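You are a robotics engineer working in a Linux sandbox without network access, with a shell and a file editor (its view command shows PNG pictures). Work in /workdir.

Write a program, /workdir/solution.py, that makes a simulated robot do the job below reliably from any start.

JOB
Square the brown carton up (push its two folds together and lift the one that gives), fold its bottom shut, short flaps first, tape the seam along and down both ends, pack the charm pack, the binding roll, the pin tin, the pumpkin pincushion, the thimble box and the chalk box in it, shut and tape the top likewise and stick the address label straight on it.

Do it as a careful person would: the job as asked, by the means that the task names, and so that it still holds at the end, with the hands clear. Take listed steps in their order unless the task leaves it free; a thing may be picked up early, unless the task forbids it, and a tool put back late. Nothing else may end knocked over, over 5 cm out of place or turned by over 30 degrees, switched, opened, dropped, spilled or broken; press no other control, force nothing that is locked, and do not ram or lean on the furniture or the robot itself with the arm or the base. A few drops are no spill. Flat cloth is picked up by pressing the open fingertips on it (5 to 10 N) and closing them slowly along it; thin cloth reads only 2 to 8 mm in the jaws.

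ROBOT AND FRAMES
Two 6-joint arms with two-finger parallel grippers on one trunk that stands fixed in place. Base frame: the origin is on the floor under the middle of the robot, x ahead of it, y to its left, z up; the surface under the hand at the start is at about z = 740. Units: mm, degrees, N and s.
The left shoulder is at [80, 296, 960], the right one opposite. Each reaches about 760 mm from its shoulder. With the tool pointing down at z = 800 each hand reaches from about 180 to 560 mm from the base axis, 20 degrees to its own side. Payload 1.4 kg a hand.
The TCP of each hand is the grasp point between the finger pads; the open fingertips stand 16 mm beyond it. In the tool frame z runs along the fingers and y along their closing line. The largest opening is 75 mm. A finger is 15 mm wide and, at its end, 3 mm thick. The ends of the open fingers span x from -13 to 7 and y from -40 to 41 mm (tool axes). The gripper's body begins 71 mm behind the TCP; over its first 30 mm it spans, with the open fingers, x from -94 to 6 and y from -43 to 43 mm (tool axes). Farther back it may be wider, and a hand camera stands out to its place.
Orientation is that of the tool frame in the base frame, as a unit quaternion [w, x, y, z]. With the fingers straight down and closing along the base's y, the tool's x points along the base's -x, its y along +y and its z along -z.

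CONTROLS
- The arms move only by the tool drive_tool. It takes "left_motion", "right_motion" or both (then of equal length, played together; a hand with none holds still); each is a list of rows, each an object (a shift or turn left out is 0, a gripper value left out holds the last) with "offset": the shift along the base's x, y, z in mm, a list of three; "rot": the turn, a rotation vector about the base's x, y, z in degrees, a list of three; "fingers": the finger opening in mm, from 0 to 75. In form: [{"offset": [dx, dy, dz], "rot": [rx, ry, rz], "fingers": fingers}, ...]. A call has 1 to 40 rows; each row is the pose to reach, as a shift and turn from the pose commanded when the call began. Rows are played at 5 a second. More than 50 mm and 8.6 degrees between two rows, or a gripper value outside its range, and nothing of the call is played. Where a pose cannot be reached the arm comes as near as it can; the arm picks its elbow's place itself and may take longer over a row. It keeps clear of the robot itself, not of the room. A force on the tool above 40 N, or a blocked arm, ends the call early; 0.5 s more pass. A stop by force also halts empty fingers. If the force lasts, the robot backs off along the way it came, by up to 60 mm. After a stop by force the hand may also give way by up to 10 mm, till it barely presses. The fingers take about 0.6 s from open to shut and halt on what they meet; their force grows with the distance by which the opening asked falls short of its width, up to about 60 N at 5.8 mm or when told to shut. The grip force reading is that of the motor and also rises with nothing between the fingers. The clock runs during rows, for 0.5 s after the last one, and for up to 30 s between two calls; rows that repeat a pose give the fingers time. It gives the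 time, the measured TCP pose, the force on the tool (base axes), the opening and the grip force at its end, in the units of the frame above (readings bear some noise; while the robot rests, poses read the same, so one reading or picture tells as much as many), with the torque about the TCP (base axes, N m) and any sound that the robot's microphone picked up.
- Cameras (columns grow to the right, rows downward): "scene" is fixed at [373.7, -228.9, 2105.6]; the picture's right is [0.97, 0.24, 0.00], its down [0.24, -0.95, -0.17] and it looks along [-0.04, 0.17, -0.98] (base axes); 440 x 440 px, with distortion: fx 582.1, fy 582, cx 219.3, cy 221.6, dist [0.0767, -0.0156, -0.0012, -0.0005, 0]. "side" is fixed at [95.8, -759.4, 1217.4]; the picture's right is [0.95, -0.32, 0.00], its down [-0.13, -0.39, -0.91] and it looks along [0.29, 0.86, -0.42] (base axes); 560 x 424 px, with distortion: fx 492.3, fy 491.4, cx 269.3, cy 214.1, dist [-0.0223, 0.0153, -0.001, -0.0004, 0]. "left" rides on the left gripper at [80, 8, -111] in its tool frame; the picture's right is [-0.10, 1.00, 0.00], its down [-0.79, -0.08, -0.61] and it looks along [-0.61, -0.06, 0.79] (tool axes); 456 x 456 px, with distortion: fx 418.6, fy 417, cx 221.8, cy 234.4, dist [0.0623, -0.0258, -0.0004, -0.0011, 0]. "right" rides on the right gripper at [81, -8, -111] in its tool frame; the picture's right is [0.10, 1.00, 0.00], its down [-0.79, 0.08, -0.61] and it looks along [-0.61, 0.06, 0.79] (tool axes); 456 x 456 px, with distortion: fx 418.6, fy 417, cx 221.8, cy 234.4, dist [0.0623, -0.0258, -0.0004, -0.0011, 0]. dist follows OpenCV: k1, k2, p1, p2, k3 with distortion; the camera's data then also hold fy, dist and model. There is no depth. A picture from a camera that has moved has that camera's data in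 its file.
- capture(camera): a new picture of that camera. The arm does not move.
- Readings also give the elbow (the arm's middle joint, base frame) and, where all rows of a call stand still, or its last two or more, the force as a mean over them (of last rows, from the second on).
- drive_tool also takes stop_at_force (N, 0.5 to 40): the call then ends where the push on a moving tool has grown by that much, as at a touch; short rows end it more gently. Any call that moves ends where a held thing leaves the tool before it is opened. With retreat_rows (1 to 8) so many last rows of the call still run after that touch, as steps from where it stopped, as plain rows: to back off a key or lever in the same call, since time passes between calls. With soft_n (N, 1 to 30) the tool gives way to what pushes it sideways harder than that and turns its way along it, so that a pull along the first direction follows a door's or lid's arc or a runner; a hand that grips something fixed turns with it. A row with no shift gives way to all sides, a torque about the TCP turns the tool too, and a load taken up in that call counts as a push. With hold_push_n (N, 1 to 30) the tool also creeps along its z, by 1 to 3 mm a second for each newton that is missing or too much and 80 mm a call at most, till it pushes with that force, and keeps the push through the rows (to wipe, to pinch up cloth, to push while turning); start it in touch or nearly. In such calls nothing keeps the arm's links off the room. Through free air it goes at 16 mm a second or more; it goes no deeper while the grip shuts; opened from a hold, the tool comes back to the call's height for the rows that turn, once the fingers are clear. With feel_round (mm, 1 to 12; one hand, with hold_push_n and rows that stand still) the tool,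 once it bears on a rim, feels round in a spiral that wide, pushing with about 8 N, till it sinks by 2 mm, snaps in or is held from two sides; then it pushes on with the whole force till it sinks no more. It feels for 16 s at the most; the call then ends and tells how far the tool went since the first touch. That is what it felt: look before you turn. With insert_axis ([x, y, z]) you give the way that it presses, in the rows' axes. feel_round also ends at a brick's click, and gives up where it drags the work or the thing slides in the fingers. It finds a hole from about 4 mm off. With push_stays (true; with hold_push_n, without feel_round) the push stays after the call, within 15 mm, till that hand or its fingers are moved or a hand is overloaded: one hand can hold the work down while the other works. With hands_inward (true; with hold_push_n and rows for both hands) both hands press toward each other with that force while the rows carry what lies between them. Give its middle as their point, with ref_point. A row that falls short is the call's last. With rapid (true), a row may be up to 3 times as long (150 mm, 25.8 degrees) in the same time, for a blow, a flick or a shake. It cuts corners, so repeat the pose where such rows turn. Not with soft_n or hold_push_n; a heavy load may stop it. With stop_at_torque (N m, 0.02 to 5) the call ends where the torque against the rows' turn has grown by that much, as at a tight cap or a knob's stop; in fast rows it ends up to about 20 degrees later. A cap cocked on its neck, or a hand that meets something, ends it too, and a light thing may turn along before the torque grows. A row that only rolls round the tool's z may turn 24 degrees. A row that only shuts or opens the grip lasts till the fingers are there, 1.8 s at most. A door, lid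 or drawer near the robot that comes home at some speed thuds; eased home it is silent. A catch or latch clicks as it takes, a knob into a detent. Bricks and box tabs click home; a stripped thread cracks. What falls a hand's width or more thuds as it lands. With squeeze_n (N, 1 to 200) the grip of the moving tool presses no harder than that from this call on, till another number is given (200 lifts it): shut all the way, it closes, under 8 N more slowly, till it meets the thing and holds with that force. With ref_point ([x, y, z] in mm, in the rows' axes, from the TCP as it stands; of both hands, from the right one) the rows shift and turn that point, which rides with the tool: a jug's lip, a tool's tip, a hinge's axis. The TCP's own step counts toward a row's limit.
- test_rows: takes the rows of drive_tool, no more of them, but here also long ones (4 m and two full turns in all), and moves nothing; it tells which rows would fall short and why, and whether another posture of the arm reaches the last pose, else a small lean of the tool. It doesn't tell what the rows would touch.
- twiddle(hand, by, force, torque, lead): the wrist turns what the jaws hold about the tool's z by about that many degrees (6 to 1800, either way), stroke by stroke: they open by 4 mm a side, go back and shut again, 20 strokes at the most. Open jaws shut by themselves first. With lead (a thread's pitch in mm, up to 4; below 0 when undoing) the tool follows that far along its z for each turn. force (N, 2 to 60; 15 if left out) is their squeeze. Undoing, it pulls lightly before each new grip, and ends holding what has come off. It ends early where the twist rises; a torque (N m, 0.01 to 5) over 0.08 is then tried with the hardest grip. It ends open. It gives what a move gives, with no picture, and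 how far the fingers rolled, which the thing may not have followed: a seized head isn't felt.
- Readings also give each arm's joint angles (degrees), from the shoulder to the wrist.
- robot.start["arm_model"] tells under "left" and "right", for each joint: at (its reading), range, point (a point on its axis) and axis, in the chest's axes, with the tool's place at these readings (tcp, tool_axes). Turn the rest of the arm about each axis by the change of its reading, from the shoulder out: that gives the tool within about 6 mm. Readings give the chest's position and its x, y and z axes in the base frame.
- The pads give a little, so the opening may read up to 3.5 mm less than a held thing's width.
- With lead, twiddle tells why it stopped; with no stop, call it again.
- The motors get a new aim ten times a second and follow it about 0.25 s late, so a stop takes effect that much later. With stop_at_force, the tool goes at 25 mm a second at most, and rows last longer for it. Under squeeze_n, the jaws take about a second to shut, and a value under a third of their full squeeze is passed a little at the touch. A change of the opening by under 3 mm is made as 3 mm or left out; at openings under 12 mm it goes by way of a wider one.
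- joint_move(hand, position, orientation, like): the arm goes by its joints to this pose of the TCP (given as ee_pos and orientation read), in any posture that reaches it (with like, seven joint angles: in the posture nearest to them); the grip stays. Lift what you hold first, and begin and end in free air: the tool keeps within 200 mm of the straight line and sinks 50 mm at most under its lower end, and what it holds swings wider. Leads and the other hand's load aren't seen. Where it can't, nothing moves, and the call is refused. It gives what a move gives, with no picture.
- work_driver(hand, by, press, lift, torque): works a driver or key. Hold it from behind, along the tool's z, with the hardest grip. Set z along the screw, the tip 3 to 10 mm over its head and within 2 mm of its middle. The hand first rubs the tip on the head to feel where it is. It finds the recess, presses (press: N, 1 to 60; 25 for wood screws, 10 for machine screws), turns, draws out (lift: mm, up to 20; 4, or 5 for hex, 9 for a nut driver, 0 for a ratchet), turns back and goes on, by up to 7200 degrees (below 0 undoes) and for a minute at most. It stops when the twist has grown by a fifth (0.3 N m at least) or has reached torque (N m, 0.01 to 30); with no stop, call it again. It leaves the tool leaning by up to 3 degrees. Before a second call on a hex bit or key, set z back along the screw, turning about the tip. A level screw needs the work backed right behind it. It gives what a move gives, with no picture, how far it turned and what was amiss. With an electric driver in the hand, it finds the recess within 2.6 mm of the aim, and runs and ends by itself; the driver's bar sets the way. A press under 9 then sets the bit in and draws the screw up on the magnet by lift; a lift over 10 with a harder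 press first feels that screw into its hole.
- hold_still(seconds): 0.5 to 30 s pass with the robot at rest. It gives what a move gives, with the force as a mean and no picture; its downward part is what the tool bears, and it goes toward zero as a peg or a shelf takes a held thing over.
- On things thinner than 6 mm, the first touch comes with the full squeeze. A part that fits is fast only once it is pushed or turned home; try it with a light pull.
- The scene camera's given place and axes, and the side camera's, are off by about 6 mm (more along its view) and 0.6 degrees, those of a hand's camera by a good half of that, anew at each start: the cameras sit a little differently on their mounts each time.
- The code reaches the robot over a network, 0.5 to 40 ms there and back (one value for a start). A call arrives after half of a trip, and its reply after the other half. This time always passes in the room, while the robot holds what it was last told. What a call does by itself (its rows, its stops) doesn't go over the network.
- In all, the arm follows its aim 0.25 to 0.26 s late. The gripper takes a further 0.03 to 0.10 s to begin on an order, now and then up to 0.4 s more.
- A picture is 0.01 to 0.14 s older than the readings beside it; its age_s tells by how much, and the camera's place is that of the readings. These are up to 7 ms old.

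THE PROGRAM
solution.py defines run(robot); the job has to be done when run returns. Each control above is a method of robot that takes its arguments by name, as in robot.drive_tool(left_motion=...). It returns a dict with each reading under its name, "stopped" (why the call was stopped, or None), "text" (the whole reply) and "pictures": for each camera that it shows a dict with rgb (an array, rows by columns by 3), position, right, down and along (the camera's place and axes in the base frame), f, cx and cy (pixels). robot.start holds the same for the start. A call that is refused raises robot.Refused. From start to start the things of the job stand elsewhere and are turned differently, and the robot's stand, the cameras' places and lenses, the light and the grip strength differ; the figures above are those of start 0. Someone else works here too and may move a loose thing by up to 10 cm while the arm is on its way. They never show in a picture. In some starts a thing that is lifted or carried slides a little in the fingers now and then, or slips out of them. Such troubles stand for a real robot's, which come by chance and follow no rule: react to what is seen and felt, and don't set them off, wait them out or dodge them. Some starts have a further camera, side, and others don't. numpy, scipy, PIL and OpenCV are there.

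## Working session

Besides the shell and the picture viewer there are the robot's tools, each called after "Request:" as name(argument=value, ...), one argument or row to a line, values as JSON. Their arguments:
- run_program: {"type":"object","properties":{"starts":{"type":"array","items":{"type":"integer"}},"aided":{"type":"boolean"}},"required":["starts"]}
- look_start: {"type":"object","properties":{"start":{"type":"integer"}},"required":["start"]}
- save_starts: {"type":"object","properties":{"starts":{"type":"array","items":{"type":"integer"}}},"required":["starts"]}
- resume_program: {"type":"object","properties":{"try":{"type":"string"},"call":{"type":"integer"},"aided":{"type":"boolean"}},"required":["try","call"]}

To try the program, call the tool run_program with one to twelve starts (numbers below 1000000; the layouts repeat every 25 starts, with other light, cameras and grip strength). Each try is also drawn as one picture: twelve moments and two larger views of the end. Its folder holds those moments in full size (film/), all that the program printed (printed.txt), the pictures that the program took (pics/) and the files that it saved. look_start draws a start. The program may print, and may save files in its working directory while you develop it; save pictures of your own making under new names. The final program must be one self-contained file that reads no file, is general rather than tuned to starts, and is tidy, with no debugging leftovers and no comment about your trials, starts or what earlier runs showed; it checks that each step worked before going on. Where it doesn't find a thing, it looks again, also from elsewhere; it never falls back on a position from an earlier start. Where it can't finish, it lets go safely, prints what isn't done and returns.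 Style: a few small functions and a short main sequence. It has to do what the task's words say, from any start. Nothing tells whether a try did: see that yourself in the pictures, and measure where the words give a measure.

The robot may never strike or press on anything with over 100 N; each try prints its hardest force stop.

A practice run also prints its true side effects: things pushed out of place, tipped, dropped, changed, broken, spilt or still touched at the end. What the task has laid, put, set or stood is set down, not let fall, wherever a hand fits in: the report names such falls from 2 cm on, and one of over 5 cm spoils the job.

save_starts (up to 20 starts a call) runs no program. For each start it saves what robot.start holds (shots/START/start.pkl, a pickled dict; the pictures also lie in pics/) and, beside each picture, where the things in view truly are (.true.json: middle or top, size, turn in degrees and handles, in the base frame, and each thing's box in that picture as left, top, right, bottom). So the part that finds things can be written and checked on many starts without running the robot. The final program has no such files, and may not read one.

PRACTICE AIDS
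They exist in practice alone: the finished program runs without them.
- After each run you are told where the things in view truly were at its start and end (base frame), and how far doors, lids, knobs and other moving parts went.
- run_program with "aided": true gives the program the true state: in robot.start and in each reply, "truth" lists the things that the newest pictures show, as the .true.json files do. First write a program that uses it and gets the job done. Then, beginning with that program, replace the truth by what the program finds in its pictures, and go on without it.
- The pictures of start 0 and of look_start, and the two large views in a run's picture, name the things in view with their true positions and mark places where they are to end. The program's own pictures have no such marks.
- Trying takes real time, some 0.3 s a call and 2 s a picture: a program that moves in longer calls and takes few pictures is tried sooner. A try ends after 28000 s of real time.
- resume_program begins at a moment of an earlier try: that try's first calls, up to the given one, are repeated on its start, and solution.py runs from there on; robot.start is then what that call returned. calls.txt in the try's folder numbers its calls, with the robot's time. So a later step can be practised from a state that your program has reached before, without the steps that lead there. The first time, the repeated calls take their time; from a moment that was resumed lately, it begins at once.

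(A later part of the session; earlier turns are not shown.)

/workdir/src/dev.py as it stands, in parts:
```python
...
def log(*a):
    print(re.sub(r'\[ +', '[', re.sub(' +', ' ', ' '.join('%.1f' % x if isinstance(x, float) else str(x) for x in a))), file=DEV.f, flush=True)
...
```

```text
truly, at the start (base frame, mm): brown carton middle [452.0, -112.0, 742.0], turned -84.0 degrees; charm pack middle [372.0, 71.0, 752.0], turned 87.0 degrees; brown carton inside top [408.0, -116.0, 813.0], turned -84.0 degrees; binding roll middle [577.0, 110.0, 759.0], turned -38.0 degrees; pin tin middle [438.0, 187.0, 750.0], turned -7.0 degrees; pumpkin pincushion middle [687.0, -70.0, 756.0], turned -36.0 degrees; thimble box middle [458.0, 62.0, 756.0], turned -11.0 degrees; chalk box middle [566.0, 203.0, 750.0], turned -44.0 degrees; address label middle [720.0, 181.0, 815.0], turned -89.0 degrees; brown carton left bottom flap middle [367.0, -91.0, 748.0], turned to 0.0 degrees (shut 90.0, open 0.0); brown carton front bottom flap middle [367.0, -121.0, 742.0], turned to 0.0 degrees (shut 90.0, open 0.0); brown carton left wall middle [449.0, -82.0, 748.0], turned to 2.0 degrees (shut 90.0, open 0.0); brown carton back bottom flap middle [382.0, -260.0, 751.0], turned to 0.0 degrees (shut 90.0, open 0.0); brown carton right bottom flap middle [389.0, -290.0, 744.0], turned to -0.0 degrees (shut 90.0, open 0.0); brown carton back wall middle [468.0, -251.0, 751.0], turned to 178.0 degrees (shut 90.0, open 0.0); brown carton left top flap middle [531.0, -72.0, 748.0], turned to 0.0 degrees (shut 90.0, open 0.0)
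truly, at the end (base frame, mm): brown carton middle [485.0, -139.0, 792.0], turned -52.0 degrees; address label middle [385.0, -180.0, 845.0], turned -142.0 degrees; brown carton back wall middle [373.0, -228.0, 792.0], turned to 90.2 degrees (shut 90.0, open 0.0); brown carton back top flap middle [401.0, -206.0, 843.0], turned to 90.3 degrees (shut 90.0, open 0.0); brown carton right top flap middle [470.0, -235.0, 839.0], turned to 89.9 degrees (shut 90.0, open 0.0); brown carton right wall middle [492.0, -263.0, 792.0], turned to 89.8 degrees (shut 90.0, open 0.0); swift arm middle [518.0, -593.0, 748.0], turned 0.0 degrees; brown carton back bottom flap middle [401.0, -206.0, 742.0], turned to 90.0 degrees (shut 90.0, open 0.0); brown carton left top flap middle [388.0, -132.0, 839.0], turned to 89.9 degrees (shut 90.0, open 0.0); swift arm middle [518.0, -655.0, 748.0], turned 0.0 degrees; red tape gun middle [554.0, -426.0, 769.0], turned 29.0 degrees; brown carton front top flap middle [457.0, -161.0, 843.0], turned to 90.2 degrees (shut 90.0, open 0.0); brown carton left wall middle [366.0, -104.0, 792.0], turned to 89.8 degrees (shut 90.0, open 0.0); upper swift foot middle [518.0, -720.0, 750.0], turned 0.0 degrees
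truly, parts that move: brown carton left bottom flap turns from 90 (shut) to 0 (open) degrees: 0 at the start, -0.8 to 139.4 on the way, 89.9 at the end; brown carton front bottom flap turns from 90 (shut) to 0 (open) degrees: 0 at the start, -0.7 to 90.3 on the way, 90 at the end; brown carton left wall turns from 90 (shut) to 0 (open) degrees: 2 at the start, 2 to 102.4 on the way, 89.8 at the end; brown carton back bottom flap turns from 90 (shut) to 0 (open) degrees: 0 at the start, -1.7 to 90.3 on the way, 90 at the end; brown carton right bottom flap turns from 90 (shut) to 0 (open) degrees: -0 at the start, -0.1 to 137.1 on the way, 89.7 at the end; brown carton back wall turns from 90 (shut) to 0 (open) degrees: 178 at the start, 45 to 178 on the way, 90.2 at the end; brown carton left top flap turns from 90 (shut) to 0 (open) degrees: 0 at the start, -0.8 to 124.9 on the way, 89.9 at the end; brown carton right wall turns from 90 (shut) to 0 (open) degrees: 2 at the start, 2 to 135 on the way, 89.8 at the end
Trouble: the carton does not open
The job is done.

start 132: the program ran to its end; ended at 2095 s after 956 calls; force stops 0; side effects: none; picture: runs/095_start132/film.png
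truly, at the start (base frame, mm): brown carton middle [327.0, -8.0, 742.0], turned -81.0 degrees; charm pack middle [208.0, 138.0, 752.0], turned 78.0 degrees; brown carton inside top [283.0, -15.0, 813.0], turned -81.0 degrees; binding roll middle [206.0, 237.0, 759.0], turned -145.0 degrees; pin tin middle [335.0, 238.0, 750.0], turned -161.0 degrees; pumpkin pincushion middle [417.0, 162.0, 756.0], turned 161.0 degrees; thimble box middle [280.0, 159.0, 756.0], turned 103.0 degrees; chalk box middle [426.0, 305.0, 750.0], turned -17.0 degrees; address label middle [564.0, 233.0, 815.0], turned -117.0 degrees; brown carton left bottom flap middle [240.0, 9.0, 748.0], turned to 0.0 degrees (shut 90.0, open 0.0); brown carton front bottom flap middle [241.0, -22.0, 742.0], turned to 0.0 degrees (shut 90.0, open 0.0); brown carton left wall middle [322.0, 22.0, 748.0], turned to 2.0 degrees (shut 90.0, open 0.0); brown carton back bottom flap middle [264.0, -160.0, 751.0], turned to 0.0 degrees (shut 90.0, open 0.0); brown carton back wall middle [349.0, -146.0, 751.0], turned to 178.0 degrees (shut 90.0, open 0.0); brown carton left top flap middle [403.0, 35.0, 748.0], turned to 0.0 degrees (shut 90.0, open 0.0); brown carton front top flap middle [412.0, 6.0, 742.0], turned to 0.0 degrees (shut 90.0, open 0.0)
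truly, at the end (base frame, mm): brown carton middle [498.0, -107.0, 792.0], turned -50.0 degrees; address label middle [393.0, -148.0, 845.0], turned -140.0 degrees; swift arm middle [368.0, -543.0, 748.0], turned 0.0 degrees; swift arm middle [368.0, -605.0, 748.0], turned 0.0 degrees; red tape gun middle [373.0, -364.0, 769.0], turned 15.0 degrees; upper swift foot middle [368.0, -670.0, 750.0], turned 0.0 degrees; brown carton back wall middle [388.0, -199.0, 792.0], turned to 90.1 degrees (shut 90.0, open 0.0); brown carton back top flap middle [415.0, -176.0, 843.0], turned to 90.3 degrees (shut 90.0, open 0.0); brown carton right top flap middle [485.0, -204.0, 839.0], turned to 89.9 degrees (shut 90.0, open 0.0); brown carton left top flap middle [400.0, -102.0, 839.0], turned to 89.9 degrees (shut 90.0, open 0.0); brown carton front top flap middle [470.0, -130.0, 843.0], turned to 90.2 degrees (shut 90.0, open 0.0)
truly, parts that move: brown carton left bottom flap turns from 90 (shut) to 0 (open) degrees: 0 at the start, -0.5 to 125.3 on the way, 89.7 at the end; brown carton front bottom flap turns from 90 (shut) to 0 (open) degrees: 0 at the start, -4.3 to 90.4 on the way, 90 at the end; brown carton left wall turns from 90 (shut) to 0 (open) degrees: 2 at the start, 2 to 103.1 on the way, 89.9 at the end; brown carton back bottom flap turns from 90 (shut) to 0 (open) degrees: 0 at the start, -1.3 to 90.3 on the way, 90 at the end; brown carton back wall turns from 90 (shut) to 0 (open) degrees: 178 at the start, 45 to 178 on the way, 90.1 at the end; brown carton left top flap turns from 90 (shut) to 0 (open) degrees: 0 at the start, 0 to 125.3 on the way, 89.9 at the end; brown carton front top flap turns from 90 (shut) to 0 (open) degrees: 0 at the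 start, -0.8 to 90.3 on the way, 90.2 at the end; brown carton back top flap turns from 90 (shut) to 0 (open) degrees: 0 at the start, -0.1 to 90.4 on the way, 90.3 at the end
The job is done.

start 133: the program ran to its end; ended at 596 s after 315 calls; force stops 0; side effects: none; picture: runs/095_start133/film.png
truly, at the start (base frame, mm): brown carton middle [488.0, -111.0, 742.0], turned -79.0 degrees; charm pack middle [390.0, 57.0, 752.0], turned -170.0 degrees; brown carton inside top [444.0, -119.0, 813.0], turned -79.0 degrees; binding roll middle [592.0, 200.0, 759.0], turned 78.0 degrees; pin tin middle [421.0, 238.0, 750.0], turned -12.0 degrees; pumpkin pincushion middle [501.0, 230.0, 756.0], turned -84.0 degrees; thimble box middle [585.0, 126.0, 756.0], turned -6.0 degrees; chalk box middle [489.0, 64.0, 750.0], turned 40.0 degrees; address label middle [702.0, 149.0, 815.0], turned -62.0 degrees; brown carton left bottom flap middle [401.0, -96.0, 748.0], turned to 0.0 degrees (shut 90.0, open 0.0); brown carton front bottom flap middle [403.0, -127.0, 742.0], turned to 0.0 degrees (shut 90.0, open 0.0); brown carton left wall middle [482.0, -81.0, 748.0], turned to 2.0 degrees (shut 90.0, open 0.0); brown carton back bottom flap middle [429.0, -264.0, 751.0], turned to 0.0 degrees (shut 90.0, open 0.0); brown carton right bottom flap middle [438.0, -293.0, 744.0], turned to -0.0 degrees (shut 90.0, open 0.0); brown carton back wall middle [514.0, -248.0, 751.0], turned to 178.0 degrees (shut 90.0, open 0.0); brown carton left top flap middle [563.0, -66.0, 748.0], turned to 0.0 degrees (shut 90.0, open 0.0)
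truly, at the end (base frame, mm): brown carton middle [389.0, -226.0, 861.0], turned -60.0 degrees; charm pack middle [390.0, 57.0, 752.0], turned -170.0 degrees; brown carton inside top [451.0, -190.0, 906.0], turned -60.0 degrees; binding roll middle [592.0, 200.0, 759.0], turned 78.0 degrees; pin tin middle [421.0, 238.0, 750.0], turned -12.0 degrees; pumpkin pincushion middle [501.0, 230.0, 756.0], turned -84.0 degrees; thimble box middle [585.0, 126.0, 756.0], turned -6.0 degrees; chalk box middle [489.0, 64.0, 750.0], turned 40.0 degrees; address label middle [702.0, 149.0, 815.0], turned -62.0 degrees; brown carton front bottom flap middle [388.0, -226.0, 948.0], turned to -1.4 degrees (shut 90.0, open 0.0); brown carton right bottom flap middle [488.0, -250.0, 918.0], turned to 73.6 degrees (shut 90.0, open 0.0); brown carton right wall middle [504.0, -280.0, 861.0], turned to 87.2 degrees (shut 90.0, open 0.0); brown carton front top flap middle [389.0, -226.0, 775.0], turned to 0.6 degrees (shut 90.0, open 0.0); swift arm middle [518.0, -593.0, 748.0], turned 0.0 degrees; brown carton right top flap middle [503.0, -280.0, 779.0], turned to -0.0 degrees (shut 90.0, open 0.0); brown carton left bottom flap middle [417.0, -135.0, 917.0], turned to 75.2 degrees (shut 90.0, open 0.0)
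truly, parts that move: brown carton left bottom flap turns from 90 (shut) to 0 (open) degrees: 0 at the start, -0.2 to 126.5 on the way, 75.2 at the end; brown carton front bottom flap turns from 90 (shut) to 0 (open) degrees: 0 at the start, -1.4 to 0.1 on the way, -1.4 at the end; brown carton left wall turns from 90 (shut) to 0 (open) degrees: 2 at the start, 2 to 104.1 on the way, 87.2 at the end; brown carton back bottom flap turns from 90 (shut) to 0 (open) degrees: 0 at the start, -0.4 to 0.1 on the way, -0.4 at the end; brown carton right bottom flap turns from 90 (shut) to 0 (open) degrees: -0 at the start, -0.2 to 122.8 on the way, 73.6 at the end; brown carton back wall turns from 90 (shut) to 0 (open) degrees: 178 at the start, 45 to 178 on the way, 92.8 at the end; brown carton left top flap turns from 90 (shut) to 0 (open) degrees: 0 at the start, 0 to 1.1 on the way, 1.1 at the end; brown carton right wall turns from 90 (shut) to 0 (open) degrees: 2 at the start, 2 to 135 on the way, 87.2 at the end
Trouble: the short flap does not stay folded
Trouble: the flap is not in the fingers
Trouble: the flap is not in the fingers
Not done: fold the bottom shut; tape the bottom; turn the carton over; pack the charm pack; pack the binding roll; pack the pin tin; pack the pumpkin pincushion; pack the thimble box; pack the chalk box; fold the top shut; tape the top; stick the label on

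start 134: the program ran to its end; ended at 1851 s after 857 calls; force stops 0; side effects: none; picture: runs/095_start134/film.png
truly, at the start (base frame, mm): brown carton middle [380.0, -207.0, 742.0], turned -98.0 degrees; charm pack middle [395.0, 33.0, 752.0], turned 169.0 degrees; brown carton inside top [336.0, -200.0, 813.0], turned -98.0 degrees; binding roll middle [445.0, 117.0, 759.0], turned 85.0 degrees; pin tin middle [273.0, 80.0, 750.0], turned -178.0 degrees; pumpkin pincushion middle [523.0, -29.0, 756.0], turned 19.0 degrees; thimble box middle [392.0, -44.0, 756.0], turned 149.0 degrees; chalk box middle [279.0, 8.0, 750.0], turned 157.0 degrees; address label middle [596.0, 68.0, 815.0], turned -89.0 degrees; brown carton left wall middle [385.0, -177.0, 748.0], turned to 2.0 degrees (shut 90.0, open 0.0); brown carton left bottom flap middle [303.0, -165.0, 748.0], turned to 0.0 degrees (shut 90.0, open 0.0); brown carton front bottom flap middle [295.0, -194.0, 742.0], turned to 0.0 degrees (shut 90.0, open 0.0); brown carton left top flap middle [466.0, -189.0, 748.0], turned to 0.0 degrees (shut 90.0, open 0.0); brown carton back wall middle [359.0, -345.0, 751.0], turned to 178.0 degrees (shut 90.0, open 0.0); brown carton front top flap middle [465.0, -219.0, 742.0], turned to 0.0 degrees (shut 90.0, open 0.0); brown carton back bottom flap middle [274.0, -332.0, 751.0], turned to 0.0 degrees (shut 90.0, open 0.0)
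truly, at the end (base frame, mm): brown carton middle [509.0, -148.0, 792.0], turned -51.0 degrees; address label middle [397.0, -185.0, 845.0], turned -144.0 degrees; red tape gun middle [464.0, -555.0, 769.0], turned 2.0 degrees; brown carton back wall middle [397.0, -238.0, 792.0], turned to 90.1 degrees (shut 90.0, open 0.0); swift arm middle [418.0, -693.0, 748.0], turned 0.0 degrees; brown carton back top flap middle [425.0, -215.0, 843.0], turned to 90.2 degrees (shut 90.0, open 0.0); brown carton right top flap middle [494.0, -244.0, 839.0], turned to 89.9 degrees (shut 90.0, open 0.0); swift arm middle [418.0, -755.0, 748.0], turned 0.0 degrees; brown carton right wall middle [516.0, -272.0, 792.0], turned to 89.9 degrees (shut 90.0, open 0.0); brown carton left top flap middle [411.0, -141.0, 839.0], turned to 89.9 degrees (shut 90.0, open 0.0); brown carton front top flap middle [481.0, -170.0, 843.0], turned to 90.2 degrees (shut 90.0, open 0.0); upper swift foot middle [418.0, -820.0, 750.0], turned 0.0 degrees
truly, parts that move: brown carton left wall turns from 90 (shut) to 0 (open) degrees: 2 at the start, 2 to 103.3 on the way, 89.9 at the end; brown carton left bottom flap turns from 90 (shut) to 0 (open) degrees: 0 at the start, -0.2 to 127.9 on the way, 89.9 at the end; brown carton front bottom flap turns from 90 (shut) to 0 (open) degrees: 0 at the start, -2.4 to 90.4 on the way, 90 at the end; brown carton left top flap turns from 90 (shut) to 0 (open) degrees: 0 at the start, -0.6 to 122.8 on the way, 89.9 at the end; brown carton back wall turns from 90 (shut) to 0 (open) degrees: 178 at the start, 45 to 178 on the way, 90.1 at the end; brown carton front top flap turns from 90 (shut) to 0 (open) degrees: 0 at the start, -1.3 to 90.3 on the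 way, 90.2 at the end; brown carton back bottom flap turns from 90 (shut) to 0 (open) degrees: 0 at the start, -0.8 to 90.3 on the way, 90 at the end; brown carton right bottom flap turns from 90 (shut) to 0 (open) degrees: -0 at the start, -0 to 133.8 on the way, 89.7 at the end
Trouble: the flap is not in the fingers
The job is done.

start 135: the program ran to its end; ended at 1581 s after 743 calls; force stops 0; side effects: none; picture: runs/095_start135/film.png
truly, at the start (base frame, mm): brown carton middle [431.0, -158.0, 742.0], turned -81.0 degrees; charm pack middle [310.0, 17.0, 752.0], turned -87.0 degrees; brown carton inside top [387.0, -164.0, 813.0], turned -81.0 degrees; binding roll middle [315.0, 166.0, 759.0], turned -21.0 degrees; pin tin middle [403.0, 29.0, 750.0], turned -150.0 degrees; pumpkin pincushion middle [408.0, 123.0, 756.0], turned -26.0 degrees; thimble box middle [603.0, -94.0, 756.0], turned 127.0 degrees; chalk box middle [529.0, 124.0, 750.0], turned 34.0 degrees; address label middle [622.0, 100.0, 815.0], turned -86.0 degrees; brown carton front bottom flap middle [345.0, -171.0, 742.0], turned to 0.0 degrees (shut 90.0, open 0.0); brown carton left bottom flap middle [345.0, -140.0, 748.0], turned to 0.0 degrees (shut 90.0, open 0.0); brown carton back bottom flap middle [366.0, -309.0, 751.0], turned to 0.0 degrees (shut 90.0, open 0.0); brown carton left wall middle [426.0, -128.0, 748.0], turned to 2.0 degrees (shut 90.0, open 0.0); brown carton back wall middle [452.0, -296.0, 751.0], turned to 178.0 degrees (shut 90.0, open 0.0); brown carton left top flap middle [508.0, -116.0, 748.0], turned to 0.0 degrees (shut 90.0, open 0.0); brown carton front top flap middle [516.0, -145.0, 742.0], turned to 0.0 degrees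 (shut 90.0, open 0.0)
truly, at the end (base frame, mm): brown carton middle [494.0, -155.0, 792.0], turned -58.0 degrees; charm pack middle [395.0, -137.0, 760.0], turned 122.0 degrees; brown carton inside top [433.0, -193.0, 748.0], turned -58.0 degrees; binding roll middle [401.0, -213.0, 763.0], turned -168.0 degrees; pin tin middle [400.0, -211.0, 792.0], turned 101.0 degrees; pumpkin pincushion middle [400.0, -135.0, 788.0], turned -44.0 degrees; thimble box middle [603.0, -94.0, 756.0], turned 127.0 degrees; chalk box middle [488.0, 84.0, 750.0], turned 34.0 degrees; address label middle [622.0, 100.0, 815.0], turned -86.0 degrees; brown carton back top flap middle [372.0, -232.0, 879.0], turned to -0.1 degrees (shut 90.0, open 0.0); red tape gun middle [460.0, -490.0, 769.0], turned 11.0 degrees; brown carton right top flap middle [487.0, -280.0, 875.0], turned to 0.0 degrees (shut 90.0, open 0.0); brown carton back wall middle [372.0, -232.0, 792.0], turned to 90.3 degrees (shut 90.0, open 0.0); swift arm middle [418.0, -643.0, 748.0], turned 0.0 degrees; brown carton right wall middle [487.0, -280.0, 792.0], turned to 89.7 degrees (shut 90.0, open 0.0); swift arm middle [418.0, -705.0, 748.0], turned 0.0 degrees
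truly, parts that move: brown carton front bottom flap turns from 90 (shut) to 0 (open) degrees: 0 at the start, -1.2 to 90.4 on the way, 90.2 at the end; brown carton left bottom flap turns from 90 (shut) to 0 (open) degrees: 0 at the start, -0.4 to 134.2 on the way, 89.9 at the end; brown carton back bottom flap turns from 90 (shut) to 0 (open) degrees: 0 at the start, -1 to 90.3 on the way, 90.2 at the end; brown carton left wall turns from 90 (shut) to 0 (open) degrees: 2 at the start, 2 to 102.5 on the way, 89.7 at the end; brown carton back wall turns from 90 (shut) to 0 (open) degrees: 178 at the start, 45 to 178 on the way, 90.3 at the end; brown carton left top flap turns from 90 (shut) to 0 (open) degrees: 0 at the start, -1.3 to 4.8 on the way, -1.3 at the end; brown carton front top flap turns from 90 (shut) to 0 (open) degrees: 0 at the start, 0 to 2.9 on the way, 1.5 at the end; brown carton back top flap turns from 90 (shut) to 0 (open) degrees: 0 at the start, -0.1 to 1.3 on the way, -0.1 at the end
Trouble: the left hand cannot get to [ 387. -113.  973.]
Trouble: the thimble box does not stay where it is seen
Trouble: the thimble box does not stay where it is seen
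Trouble: the thimble box does not stay where it is seen
Not done: pack the thimble box; pack the chalk box; fold the top shut; tape the top; stick the label on

start 136: the program ran to its end; ended at 2086 s after 959 calls; force stops 0; side effects: none; picture: runs/095_start136/film.png
truly, at the start (base frame, mm): charm pack middle [253.0, 42.0, 752.0], turned 138.0 degrees; brown carton inside top [272.0, -157.0, 813.0], turned -82.0 degrees; binding roll middle [282.0, 132.0, 759.0], turned 158.0 degrees; pin tin middle [416.0, 95.0, 750.0], turned 91.0 degrees; pumpkin pincushion middle [429.0, 7.0, 756.0], turned 177.0 degrees; thimble box middle [516.0, -101.0, 756.0], turned -92.0 degrees; chalk box middle [419.0, 184.0, 750.0], turned 121.0 degrees; address label middle [509.0, 161.0, 815.0], turned -104.0 degrees; brown carton left wall middle [312.0, -121.0, 748.0], turned to 2.0 degrees (shut 90.0, open 0.0); brown carton left top flap middle [394.0, -109.0, 748.0], turned to 0.0 degrees (shut 90.0, open 0.0); brown carton front top flap middle [402.0, -138.0, 742.0], turned to 0.0 degrees (shut 90.0, open 0.0); brown carton back wall middle [337.0, -289.0, 751.0], turned to 178.0 degrees (shut 90.0, open 0.0); brown carton back top flap middle [422.0, -277.0, 751.0], turned to 0.0 degrees (shut 90.0, open 0.0); brown carton left bottom flap middle [231.0, -133.0, 748.0], turned to 0.0 degrees (shut 90.0, open 0.0); brown carton front bottom flap middle [231.0, -163.0, 742.0], turned to 0.0 degrees (shut 90.0, open 0.0); brown carton right wall middle [341.0, -319.0, 744.0], turned to 2.0 degrees (shut 90.0, open 0.0)
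truly, at the end (base frame, mm): brown carton middle [505.0, -162.0, 792.0], turned -57.0 degrees; chalk box middle [491.0, -246.0, 789.0], turned 124.0 degrees; address label middle [509.0, 161.0, 815.0], turned -104.0 degrees; red tape gun middle [382.0, -484.0, 769.0], turned -1.0 degrees; swift arm middle [368.0, -643.0, 748.0], turned 0.0 degrees; brown carton back top flap middle [408.0, -225.0, 865.0], turned to 52.7 degrees (shut 90.0, open 0.0); brown carton back wall middle [385.0, -240.0, 792.0], turned to 90.2 degrees (shut 90.0, open 0.0); swift arm middle [368.0, -705.0, 748.0], turned 0.0 degrees; brown carton right top flap middle [481.0, -257.0, 841.0], turned to 87.0 degrees (shut 90.0, open 0.0); brown carton right wall middle [500.0, -287.0, 792.0], turned to 89.8 degrees (shut 90.0, open 0.0); upper swift foot middle [368.0, -770.0, 750.0], turned 0.0 degrees; brown carton back bottom flap middle [415.0, -221.0, 742.0], turned to 90.0 degrees (shut 90.0, open 0.0); brown carton left top flap middle [409.0, -145.0, 841.0], turned to 87.0 degrees (shut 90.0, open 0.0); brown carton front top flap middle [482.0, -177.0, 865.0], turned to 52.5 degrees (shut 90.0, open 0.0); brown carton right bottom flap middle [481.0, -257.0, 745.0], turned to 89.7 degrees (shut 90.0, open 0.0); brown carton left wall middle [390.0, -115.0, 792.0], turned to 89.8 degrees (shut 90.0, open 0.0)
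truly, parts that move: brown carton left wall turns from 90 (shut) to 0 (open) degrees: 2 at the start, 2 to 103.1 on the way, 89.8 at the end; brown carton left top flap turns from 90 (shut) to 0 (open) degrees: 0 at the start, -0.1 to 124.8 on the way, 87 at the end; brown carton front top flap turns from 90 (shut) to 0 (open) degrees: 0 at the start, -1.5 to 90.2 on the way, 52.5 at the end; brown carton back wall turns from 90 (shut) to 0 (open) degrees: 178 at the start, 45 to 178 on the way, 90.2 at the end; brown carton back top flap turns from 90 (shut) to 0 (open) degrees: 0 at the start, -1.2 to 90.3 on the way, 52.7 at the end; brown carton left bottom flap turns from 90 (shut) to 0 (open) degrees: 0 at the start, -0.2 to 134.4 on the way, 89.7 at the end; brown carton front bottom flap turns from 90 (shut) to 0 (open) degrees: 0 at the start, -1.5 to 90.4 on the way, 90 at the end; brown carton right wall turns from 90 (shut) to 0 (open) degrees: 2 at the start, 2 to 135 on the way, 89.8 at the end
Trouble: the right hand cannot get to [ 583. -455.  945.]
Trouble: the right hand cannot get to [ 586. -455.  945.]
Trouble: the right hand cannot get to [ 585. -454.  945.]
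Not done: tape the top; stick the label on
```

```bash
cd /workdir && ./sm
```

```text
== 095_start125/ 00:00 907 1928.3 s The job is done.
== 095_start126/ 00:00 939 1980.7 s The job is done.
  156 turn_gun  #166: an arm was stopped
== 095_start127/ 00:00 947 2010.7 s The job is done.
  154 turn_gun  #164: an arm was stopped
  912 tidy_up  #927: an arm was stopped
== 095_start128/ 00:00 1004 2090.1 s The job is done.
  804 tape  #814: an arm was stopped
== 095_start129/ 00:00 994 2067.3 s The job is done.
  65 open_flat  #81: the chalk box does not stay where it is seen
  480 pack charm #502: there is no room to grasp the charm pack
== 095_start130/ 00:00 926 1908.2 s The job is done.
  483 pack pin #491: an arm was stopped
== 095_start131/ 00:00 1227 2565.6 s The job is done.
  64 open_flat  #332: the carton does not open
== 095_start132/ 00:00 956 2095.3 s The job is done.
== 095_start133/ 00:00 315 596.3 s Not done: fold the bottom shut; tape the
  215 fold_short_flap 3 #245: the short flap does not stay folded
  258 fold_short_flap 3 #258: the flap is not in the fingers
  275 fold_short_flap 3 #275: the flap is not in the fingers
== 095_start134/ 00:00 857 1851.3 s The job is done.
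  280 tape  #280: the flap is not in the fingers
== 095_start135/ 00:00 743 1580.8 s Not done: pack the thimble box; pack the
  290 tape  #290: the left hand cannot get to [387. -113. 973.]
  546 pack thimble #543: the thimble box does not stay where it is seen
  609 pack thimble #609: the thimble box does not stay where it is seen
  666 pack thimble #666: the thimble box does not stay where it is seen
== 095_start136/ 00:00 959 2086.0 s Not done: tape the top; stick the label 
  787 tape  #819: the right hand cannot get to [583. -455. 945.]
  838 tape  #868: the right hand cannot get to [586. -455. 945.]
  887 tape  #917: the right hand cannot get to [585. -454. 945.]
```

```bash
cd /workdir
ls runs/095_start125/film/ | tr '\n' ' '; python3 - <<'E'
import glob,cv2,numpy as np
ims=[]
for s in (125,126,127,128,129,130,131,132,134):
    L=open(f'/workdir/runs/095_start{s}/log.txt').read().split('\n')
    n=[int(l.split()[1]) for l in L if l.startswith('STEP') and 'tidy' in l][0]
    fs=sorted(glob.glob(f'/workdir/runs/095_start{s}/pics/*_left.png')+glob.glob(f'/workdir/runs/095_start{s}/pics/*_right.png'),key=lambda f:int(f.split('/')[-1].split('_')[0]))
    fs=[f for f in fs if int(f.split('/')[-1].split('_')[0])<=n][-3:-1]
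    for f in fs:
        im=cv2.imread(f)[90:360,70:380].copy(); cv2.putText(im,str(s),(3,14),0,0.5,(0,255,255)); ims.append(im)
cv2.imwrite('/workdir/v/a.png',np.vstack([np.hstack(ims[i:i+6]) for i in range(0,18,6)]))
E
awk '/STEP 215/{f=1} f' runs/095_start133/log.txt | grep -E "track" | cut -c1-140 | head -3;  awk '/STEP.*thimble/{f=1} f' runs/095_start135/log.txt | cut -c1-100 | head -12; echo; awk '/STEP.*open_flat/{f=1} f' runs/095_start129/log.txt | cut -c1-100 | head -16
```

```text
00_0s.png 01_116s.png 02_366s.png 03_614s.png 04_937s.png 05_1137s.png 06_1268s.png 07_1422s.png 08_1645s.png 09_1794s.png 10_1906s.png 11_1928s.png #245 track [450. -190. 861.] yaw 30 err [-2. 2.1 0. ] -0.3 skew -3 flaps [0. 72. 0. 10.] ['0.57', '0.58'] carton[389 -226 861] y-60 t90 LW=8
#258 track [451. -190. 861.] yaw 30 err [-1.5 2.3 0. ] -0.3 skew -5 flaps [0. 72. 0. 10.] ['0.54'] 
#275 track [451. -190. 861.] yaw 30 err [-1.9 1.9 0. ] -0.3 skew -3 flaps [0. 72. 0. 10.] ['0.58'] 
STEP 546 pack thimble box
stow thimb 10 -9 0 -2 0 3.1
shift thimb l [340. -36.] 4.0
thimble box [622.1 -119.2 27. ] 0.44 0.29
shift thimb l [340. -36.] -1.2
thimble box [685.6 -180.3 96.2] 0.35 0.01
thimble box [100.1 -900.1 -0.1] -1.00 0.00
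thimble box [602. -99.3 38.2] 0.66 0.56
shift thimb l [340. -36.] 4.0
thimble box [619.7 -113.1 67.3] 0.40 0.33
shift thimb r [316. -36.] 10.0
thimble box [616.2 -101.6 100.2] 0.57 0.09

STEP 65 open_flat
carton [388.2 -192.5 -0.1] 0.87 0.50
squaring [0. 0.] 0.0 -30 10.4
shift thimb l [412. 156.] 12.0
thimble box [441.8 33.5 42.9] 0.62 0.86
shift thimb l [412. 156.] 12.0
#81 took thimble box carton[398 -125 742] y-90 t0 BW=178 LW=2 RW=2
shift chalk r [316. 156.] 10.9
chalk box [609.8 -53.1 4.3] 0.60 0.17
shift chalk r [292. 156.] 3.2
chalk box [613.1 -52.3 4. ] 0.53 0.15
chalk box [581.6 -56.6 11.4] 0.61 0.50
shift chalk r [316. 156.] 10.9
chalk box [611.7 -52.7 3.2] 0.60 0.16
shift chalk r [292. 156.] 2.1
chalk box [614.4 -52.2 4. ] 0.53 0.15
```

View /workdir/v/a.png

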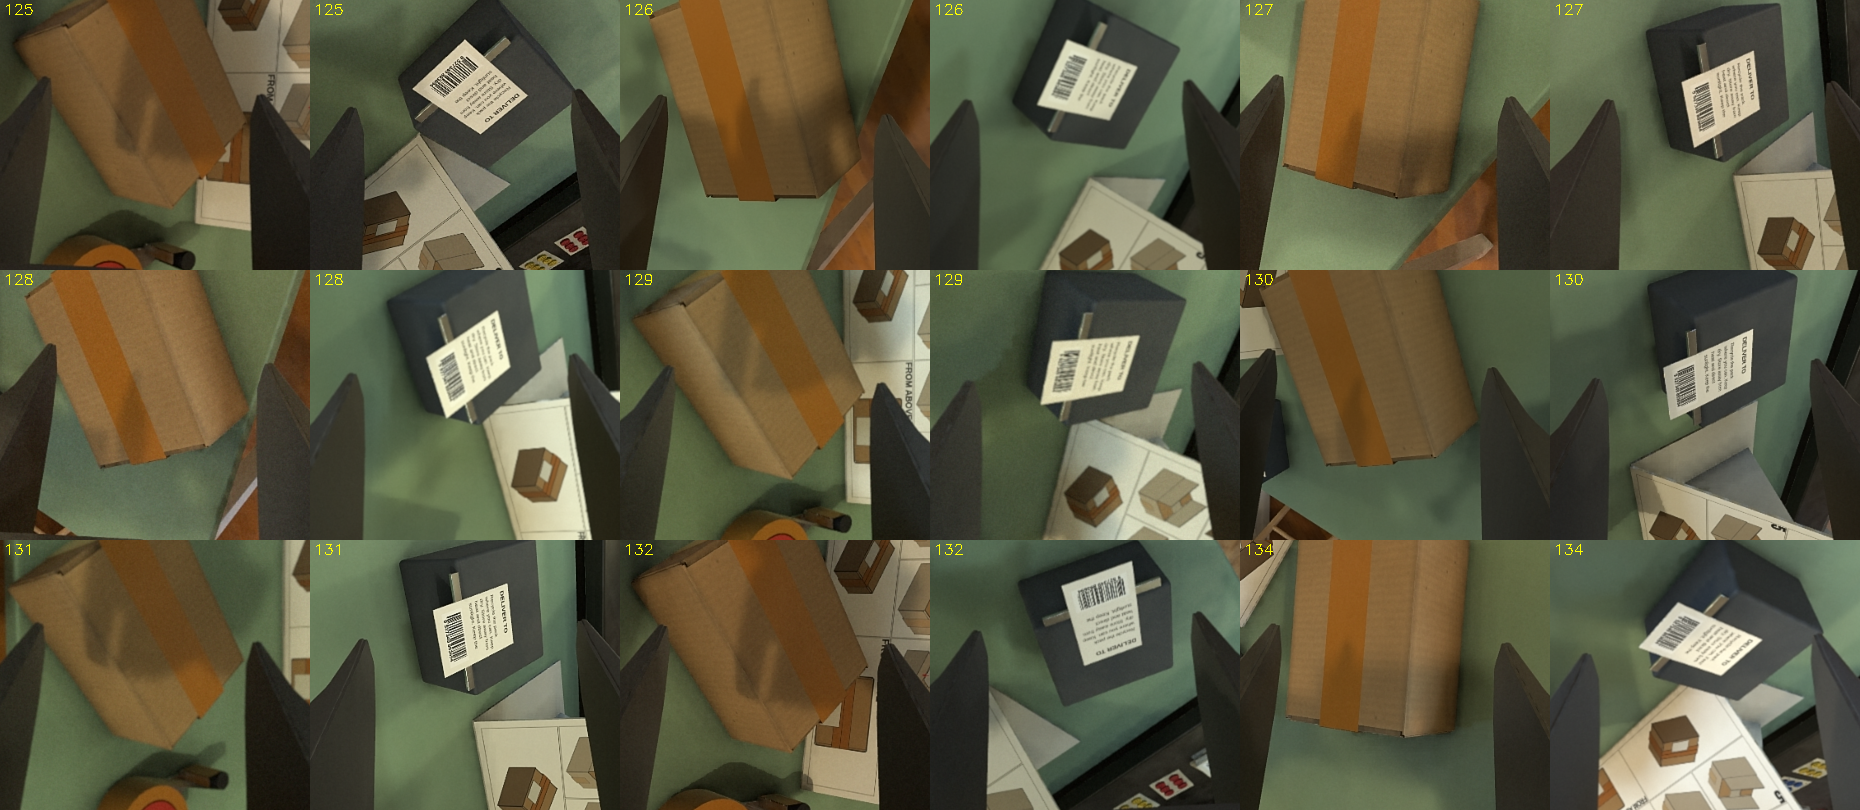

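```bash
cd /workdir && cat off.py; grep -E "^ #" runs/095_start1{26,27,28,30}/log.txt | cut -c15-110; awk '/STEP.*open_flat/{f=1} /STEP.*square_up/{exit} f' runs/095_start131/log.txt | grep -vE "^#[0-9]+ (a[0-9]+|at folds|pushed|lifted)|^drag|^still" | cut -c1-75 | head -60 | paste - - | column -t -s$'\t' | cut -c1-160
```

```text
# offline access to the sources and to recorded views
import os,glob,sys
os.chdir('/workdir')
exec(''.join(open(f'src/{n}.py').read() for n in 'base plan sight things carton tape goods main dev'.split() if os.path.exists(f'src/{n}.py')))
def log(*a): pass
def stream(f):
    f=open(f,'rb')
    try:
        while 1: yield pickle.load(f)
    except (EOFError,pickle.UnpicklingError): pass
def rundir(r): return glob.glob(f'runs/{r}*')[0] if '_' not in r else r if r.startswith('runs') else f'runs/{r.replace("_","_start")}'
def views_of(r): return [loads(b) for b in stream(rundir(r)+'/views.bin')]
def rig_of(r,n=None):
    S=dict(stream(rundir(r)+'/states.bin')); arms,rest=loads(zlib.decompress(S[max(S) if n is None else n]))
    g=Rig.__new__(Rig); g.left,g.right=Arm('left'),Arm('right'); g.arms=dict(left=g.left,right=g.right)
    for h,d in arms.items(): g.arms[h].__dict__.update(d)
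    g.__dict__.update(rest); return g
def montage(ims,cols,name='v/a.png',gamma=.7,scale=1):
    H=max(i.shape[0] for i in ims); W=max(i.shape[1] for i in ims); o=[]
    for i in ims:
        if i.ndim==2: i=np.dstack([i]*3)
        z=np.zeros((H,W,3),'uint8'); z[:i.shape[0],:i.shape[1]]=255*(np.clip(i[:,:,::-1],0,255)/255)**gamma; o.append(z)
    while len(o)%cols: o.append(o[0]*0)
    im=np.vstack([np.hstack(o[i:i+cols]) for i in range(0,len(o),cols)])
    cv2.imwrite(name,im if scale==1 else cv2.resize(im,None,fx=scale,fy=scale,interpolation=cv2.INTER_AREA))
def pane_pics(views,tone,solids,hidden=(),size=200,n=4):
    P=sorted([Pane(v,tone,solids,hidden,30,.6) for v in views],key=lambda p:-p.sides(solids)[1,1]/max(p.zoom,1))[:n]; o=[]
    for p in P:
        h,w=p.tones.shape; H=p.low+np.round(vec(w,h)/p.zoom).astype(int)
        a=cv2.resize(p.view.rgb[p.low[1]:H[1],p.low[0]:H[0]],(w,h)); b=np.dstack([np.uint8(127+100*p.tones)]*3); f=size/max(h,w)
        c=cv2.resize(p.cover(solids),None,fx=f,fy=f); e=c>cv2.erode(c,disc(1))
        for i in(a,b): i=cv2.resize(i,None,fx=f,fy=f,interpolation=cv2.INTER_AREA); i[e]=(255,255,0) ; o.append(i)
    return o
def overlay(v,blocks,size=300,pad=30):
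    P=v.pixels(np.concatenate(solids(blocks))); lo=np.clip(P.min(0)-pad*np.ptp(P,axis=0).max()/200,0,None).astype(int); hi=(P.max(0)+pad*np.ptp(P,axis=0).max()/200).astype(int)
    a=v.rgb[lo[1]:hi[1],lo[0]:hi[0]]; f=size/max(a.shape[:2]); a=cv2.resize(a,None,fx=f,fy=f)
    for b in blocks:
        Q=np.int32(((v.pixels(b.corners)-lo+.5)*f-.5)*16); cv2.polylines(a,[cv2.convexHull(Q)],1,(255,255,0),1,cv2.LINE_AA,4)
    return a
126/log.txt: #166 drive_tool stopped in row 7 (right hand): the held thing left the tool; the co
126/log.txt: #355 drive_tool None ['heard: rip, rip, rip']
126/log.txt: #359 drive_tool None ['heard: rip, rip']
126/log.txt: #365 drive_tool None ['heard: rip, rip, rip, rip']
126/log.txt: #366 drive_tool None ['heard: rip, rip']
126/log.txt: #374 drive_tool None ['heard: rip']
126/log.txt: #375 drive_tool None ['heard: rip']
126/log.txt: #380 drive_tool None ['heard: rip, rip, rip']
126/log.txt: #384 drive_tool None ['heard: snap']
126/log.txt: #802 drive_tool None ['heard: rip, rip, rip']
126/log.txt: #806 drive_tool None ['heard: rip, rip']
126/log.txt: #812 drive_tool None ['heard: rip, rip, rip, rip']
126/log.txt: #813 drive_tool None ['heard: rip, rip']
126/log.txt: #821 drive_tool None ['heard: rip']
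126/log.txt: #822 drive_tool None ['heard: rip']
126/log.txt: #827 drive_tool None ['heard: rip, rip, rip']
126/log.txt: #830 drive_tool None ['heard: snap']
127/log.txt: #164 drive_tool stopped in row 6 (right hand): the held thing left the tool; the co
127/log.txt: #357 drive_tool None ['heard: rip, rip']
127/log.txt: #358 drive_tool None ['heard: rip']
127/log.txt: #361 drive_tool None ['heard: rip, rip']
127/log.txt: #367 drive_tool None ['heard: rip, rip, rip, rip']
127/log.txt: #368 drive_tool None ['heard: rip, rip']
127/log.txt: #374 drive_tool None ['heard: rip']
127/log.txt: #376 drive_tool None ['heard: rip']
127/log.txt: #380 drive_tool None ['heard: rip, rip']
127/log.txt: #383 drive_tool None ['heard: snap']
127/log.txt: #798 drive_tool None ['heard: rip, rip']
127/log.txt: #802 drive_tool None ['heard: rip']
127/log.txt: #808 drive_tool None ['heard: rip, rip, rip, rip, rip']
127/log.txt: #809 drive_tool None ['heard: rip']
127/log.txt: #815 drive_tool None ['heard: rip']
127/log.txt: #816 drive_tool None ['heard: rip']
127/log.txt: #821 drive_tool None ['heard: rip, rip, rip']
127/log.txt: #824 drive_tool None ['heard: snap']
127/log.txt: #927 drive_tool stopped in row 8 (right hand): the held thing left the tool; the co
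128/log.txt: #419 drive_tool None ['heard: rip, rip']
128/log.txt: #424 drive_tool None ['heard: rip']
128/log.txt: #430 drive_tool None ['heard: rip, rip, rip, rip']
128/log.txt: #431 drive_tool None ['heard: rip, rip']
128/log.txt: #439 drive_tool None ['heard: rip']
128/log.txt: #440 drive_tool None ['heard: rip']
128/log.txt: #445 drive_tool None ['heard: rip, rip']
128/log.txt: #449 drive_tool None ['heard: snap']
128/log.txt: #814 drive_tool stopped in row 7 (right hand): the held thing left the tool; the co
128/log.txt: #815 drive_tool stopped in row 2 (right hand): the held thing left the tool; the co
128/log.txt: #867 drive_tool None ['heard: rip, rip, rip']
128/log.txt: #871 drive_tool None ['heard: rip']
128/log.txt: #877 drive_tool None ['heard: rip, rip, rip, rip']
128/log.txt: #878 drive_tool None ['heard: rip, rip']
128/log.txt: #886 drive_tool None ['heard: rip']
128/log.txt: #887 drive_tool None ['heard: rip']
128/log.txt: #892 drive_tool None ['heard: rip, rip, rip']
128/log.txt: #895 drive_tool None ['heard: snap, rip, snap']
130/log.txt: #347 drive_tool None ['heard: rip, rip']
130/log.txt: #348 drive_tool None ['heard: rip']
130/log.txt: #351 drive_tool None ['heard: rip, rip']
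130/log.txt: #357 drive_tool None ['heard: rip, rip, rip, rip']
130/log.txt: #358 drive_tool None ['heard: rip, rip']
130/log.txt: #366 drive_tool None ['heard: rip']
130/log.txt: #368 drive_tool None ['heard: rip']
130/log.txt: #372 drive_tool None ['heard: rip, rip, rip']
130/log.txt: #376 drive_tool None ['heard: snap']
130/log.txt: #491 drive_tool stopped in row 7 (right hand): the held thing left the tool; the co
130/log.txt: #788 drive_tool None ['heard: rip, rip']
130/log.txt: #789 drive_tool None ['heard: rip']
130/log.txt: #792 drive_tool None ['heard: rip, rip']
130/log.txt: #798 drive_tool None ['heard: rip, rip, rip']
130/log.txt: #799 drive_tool None ['heard: rip, rip']
130/log.txt: #808 drive_tool None ['heard: rip']
130/log.txt: #810 drive_tool None ['heard: rip']
130/log.txt: #814 drive_tool None ['heard: rip, rip, rip']
130/log.txt: #816 drive_tool None ['heard: snap']bash: column: command not found
```

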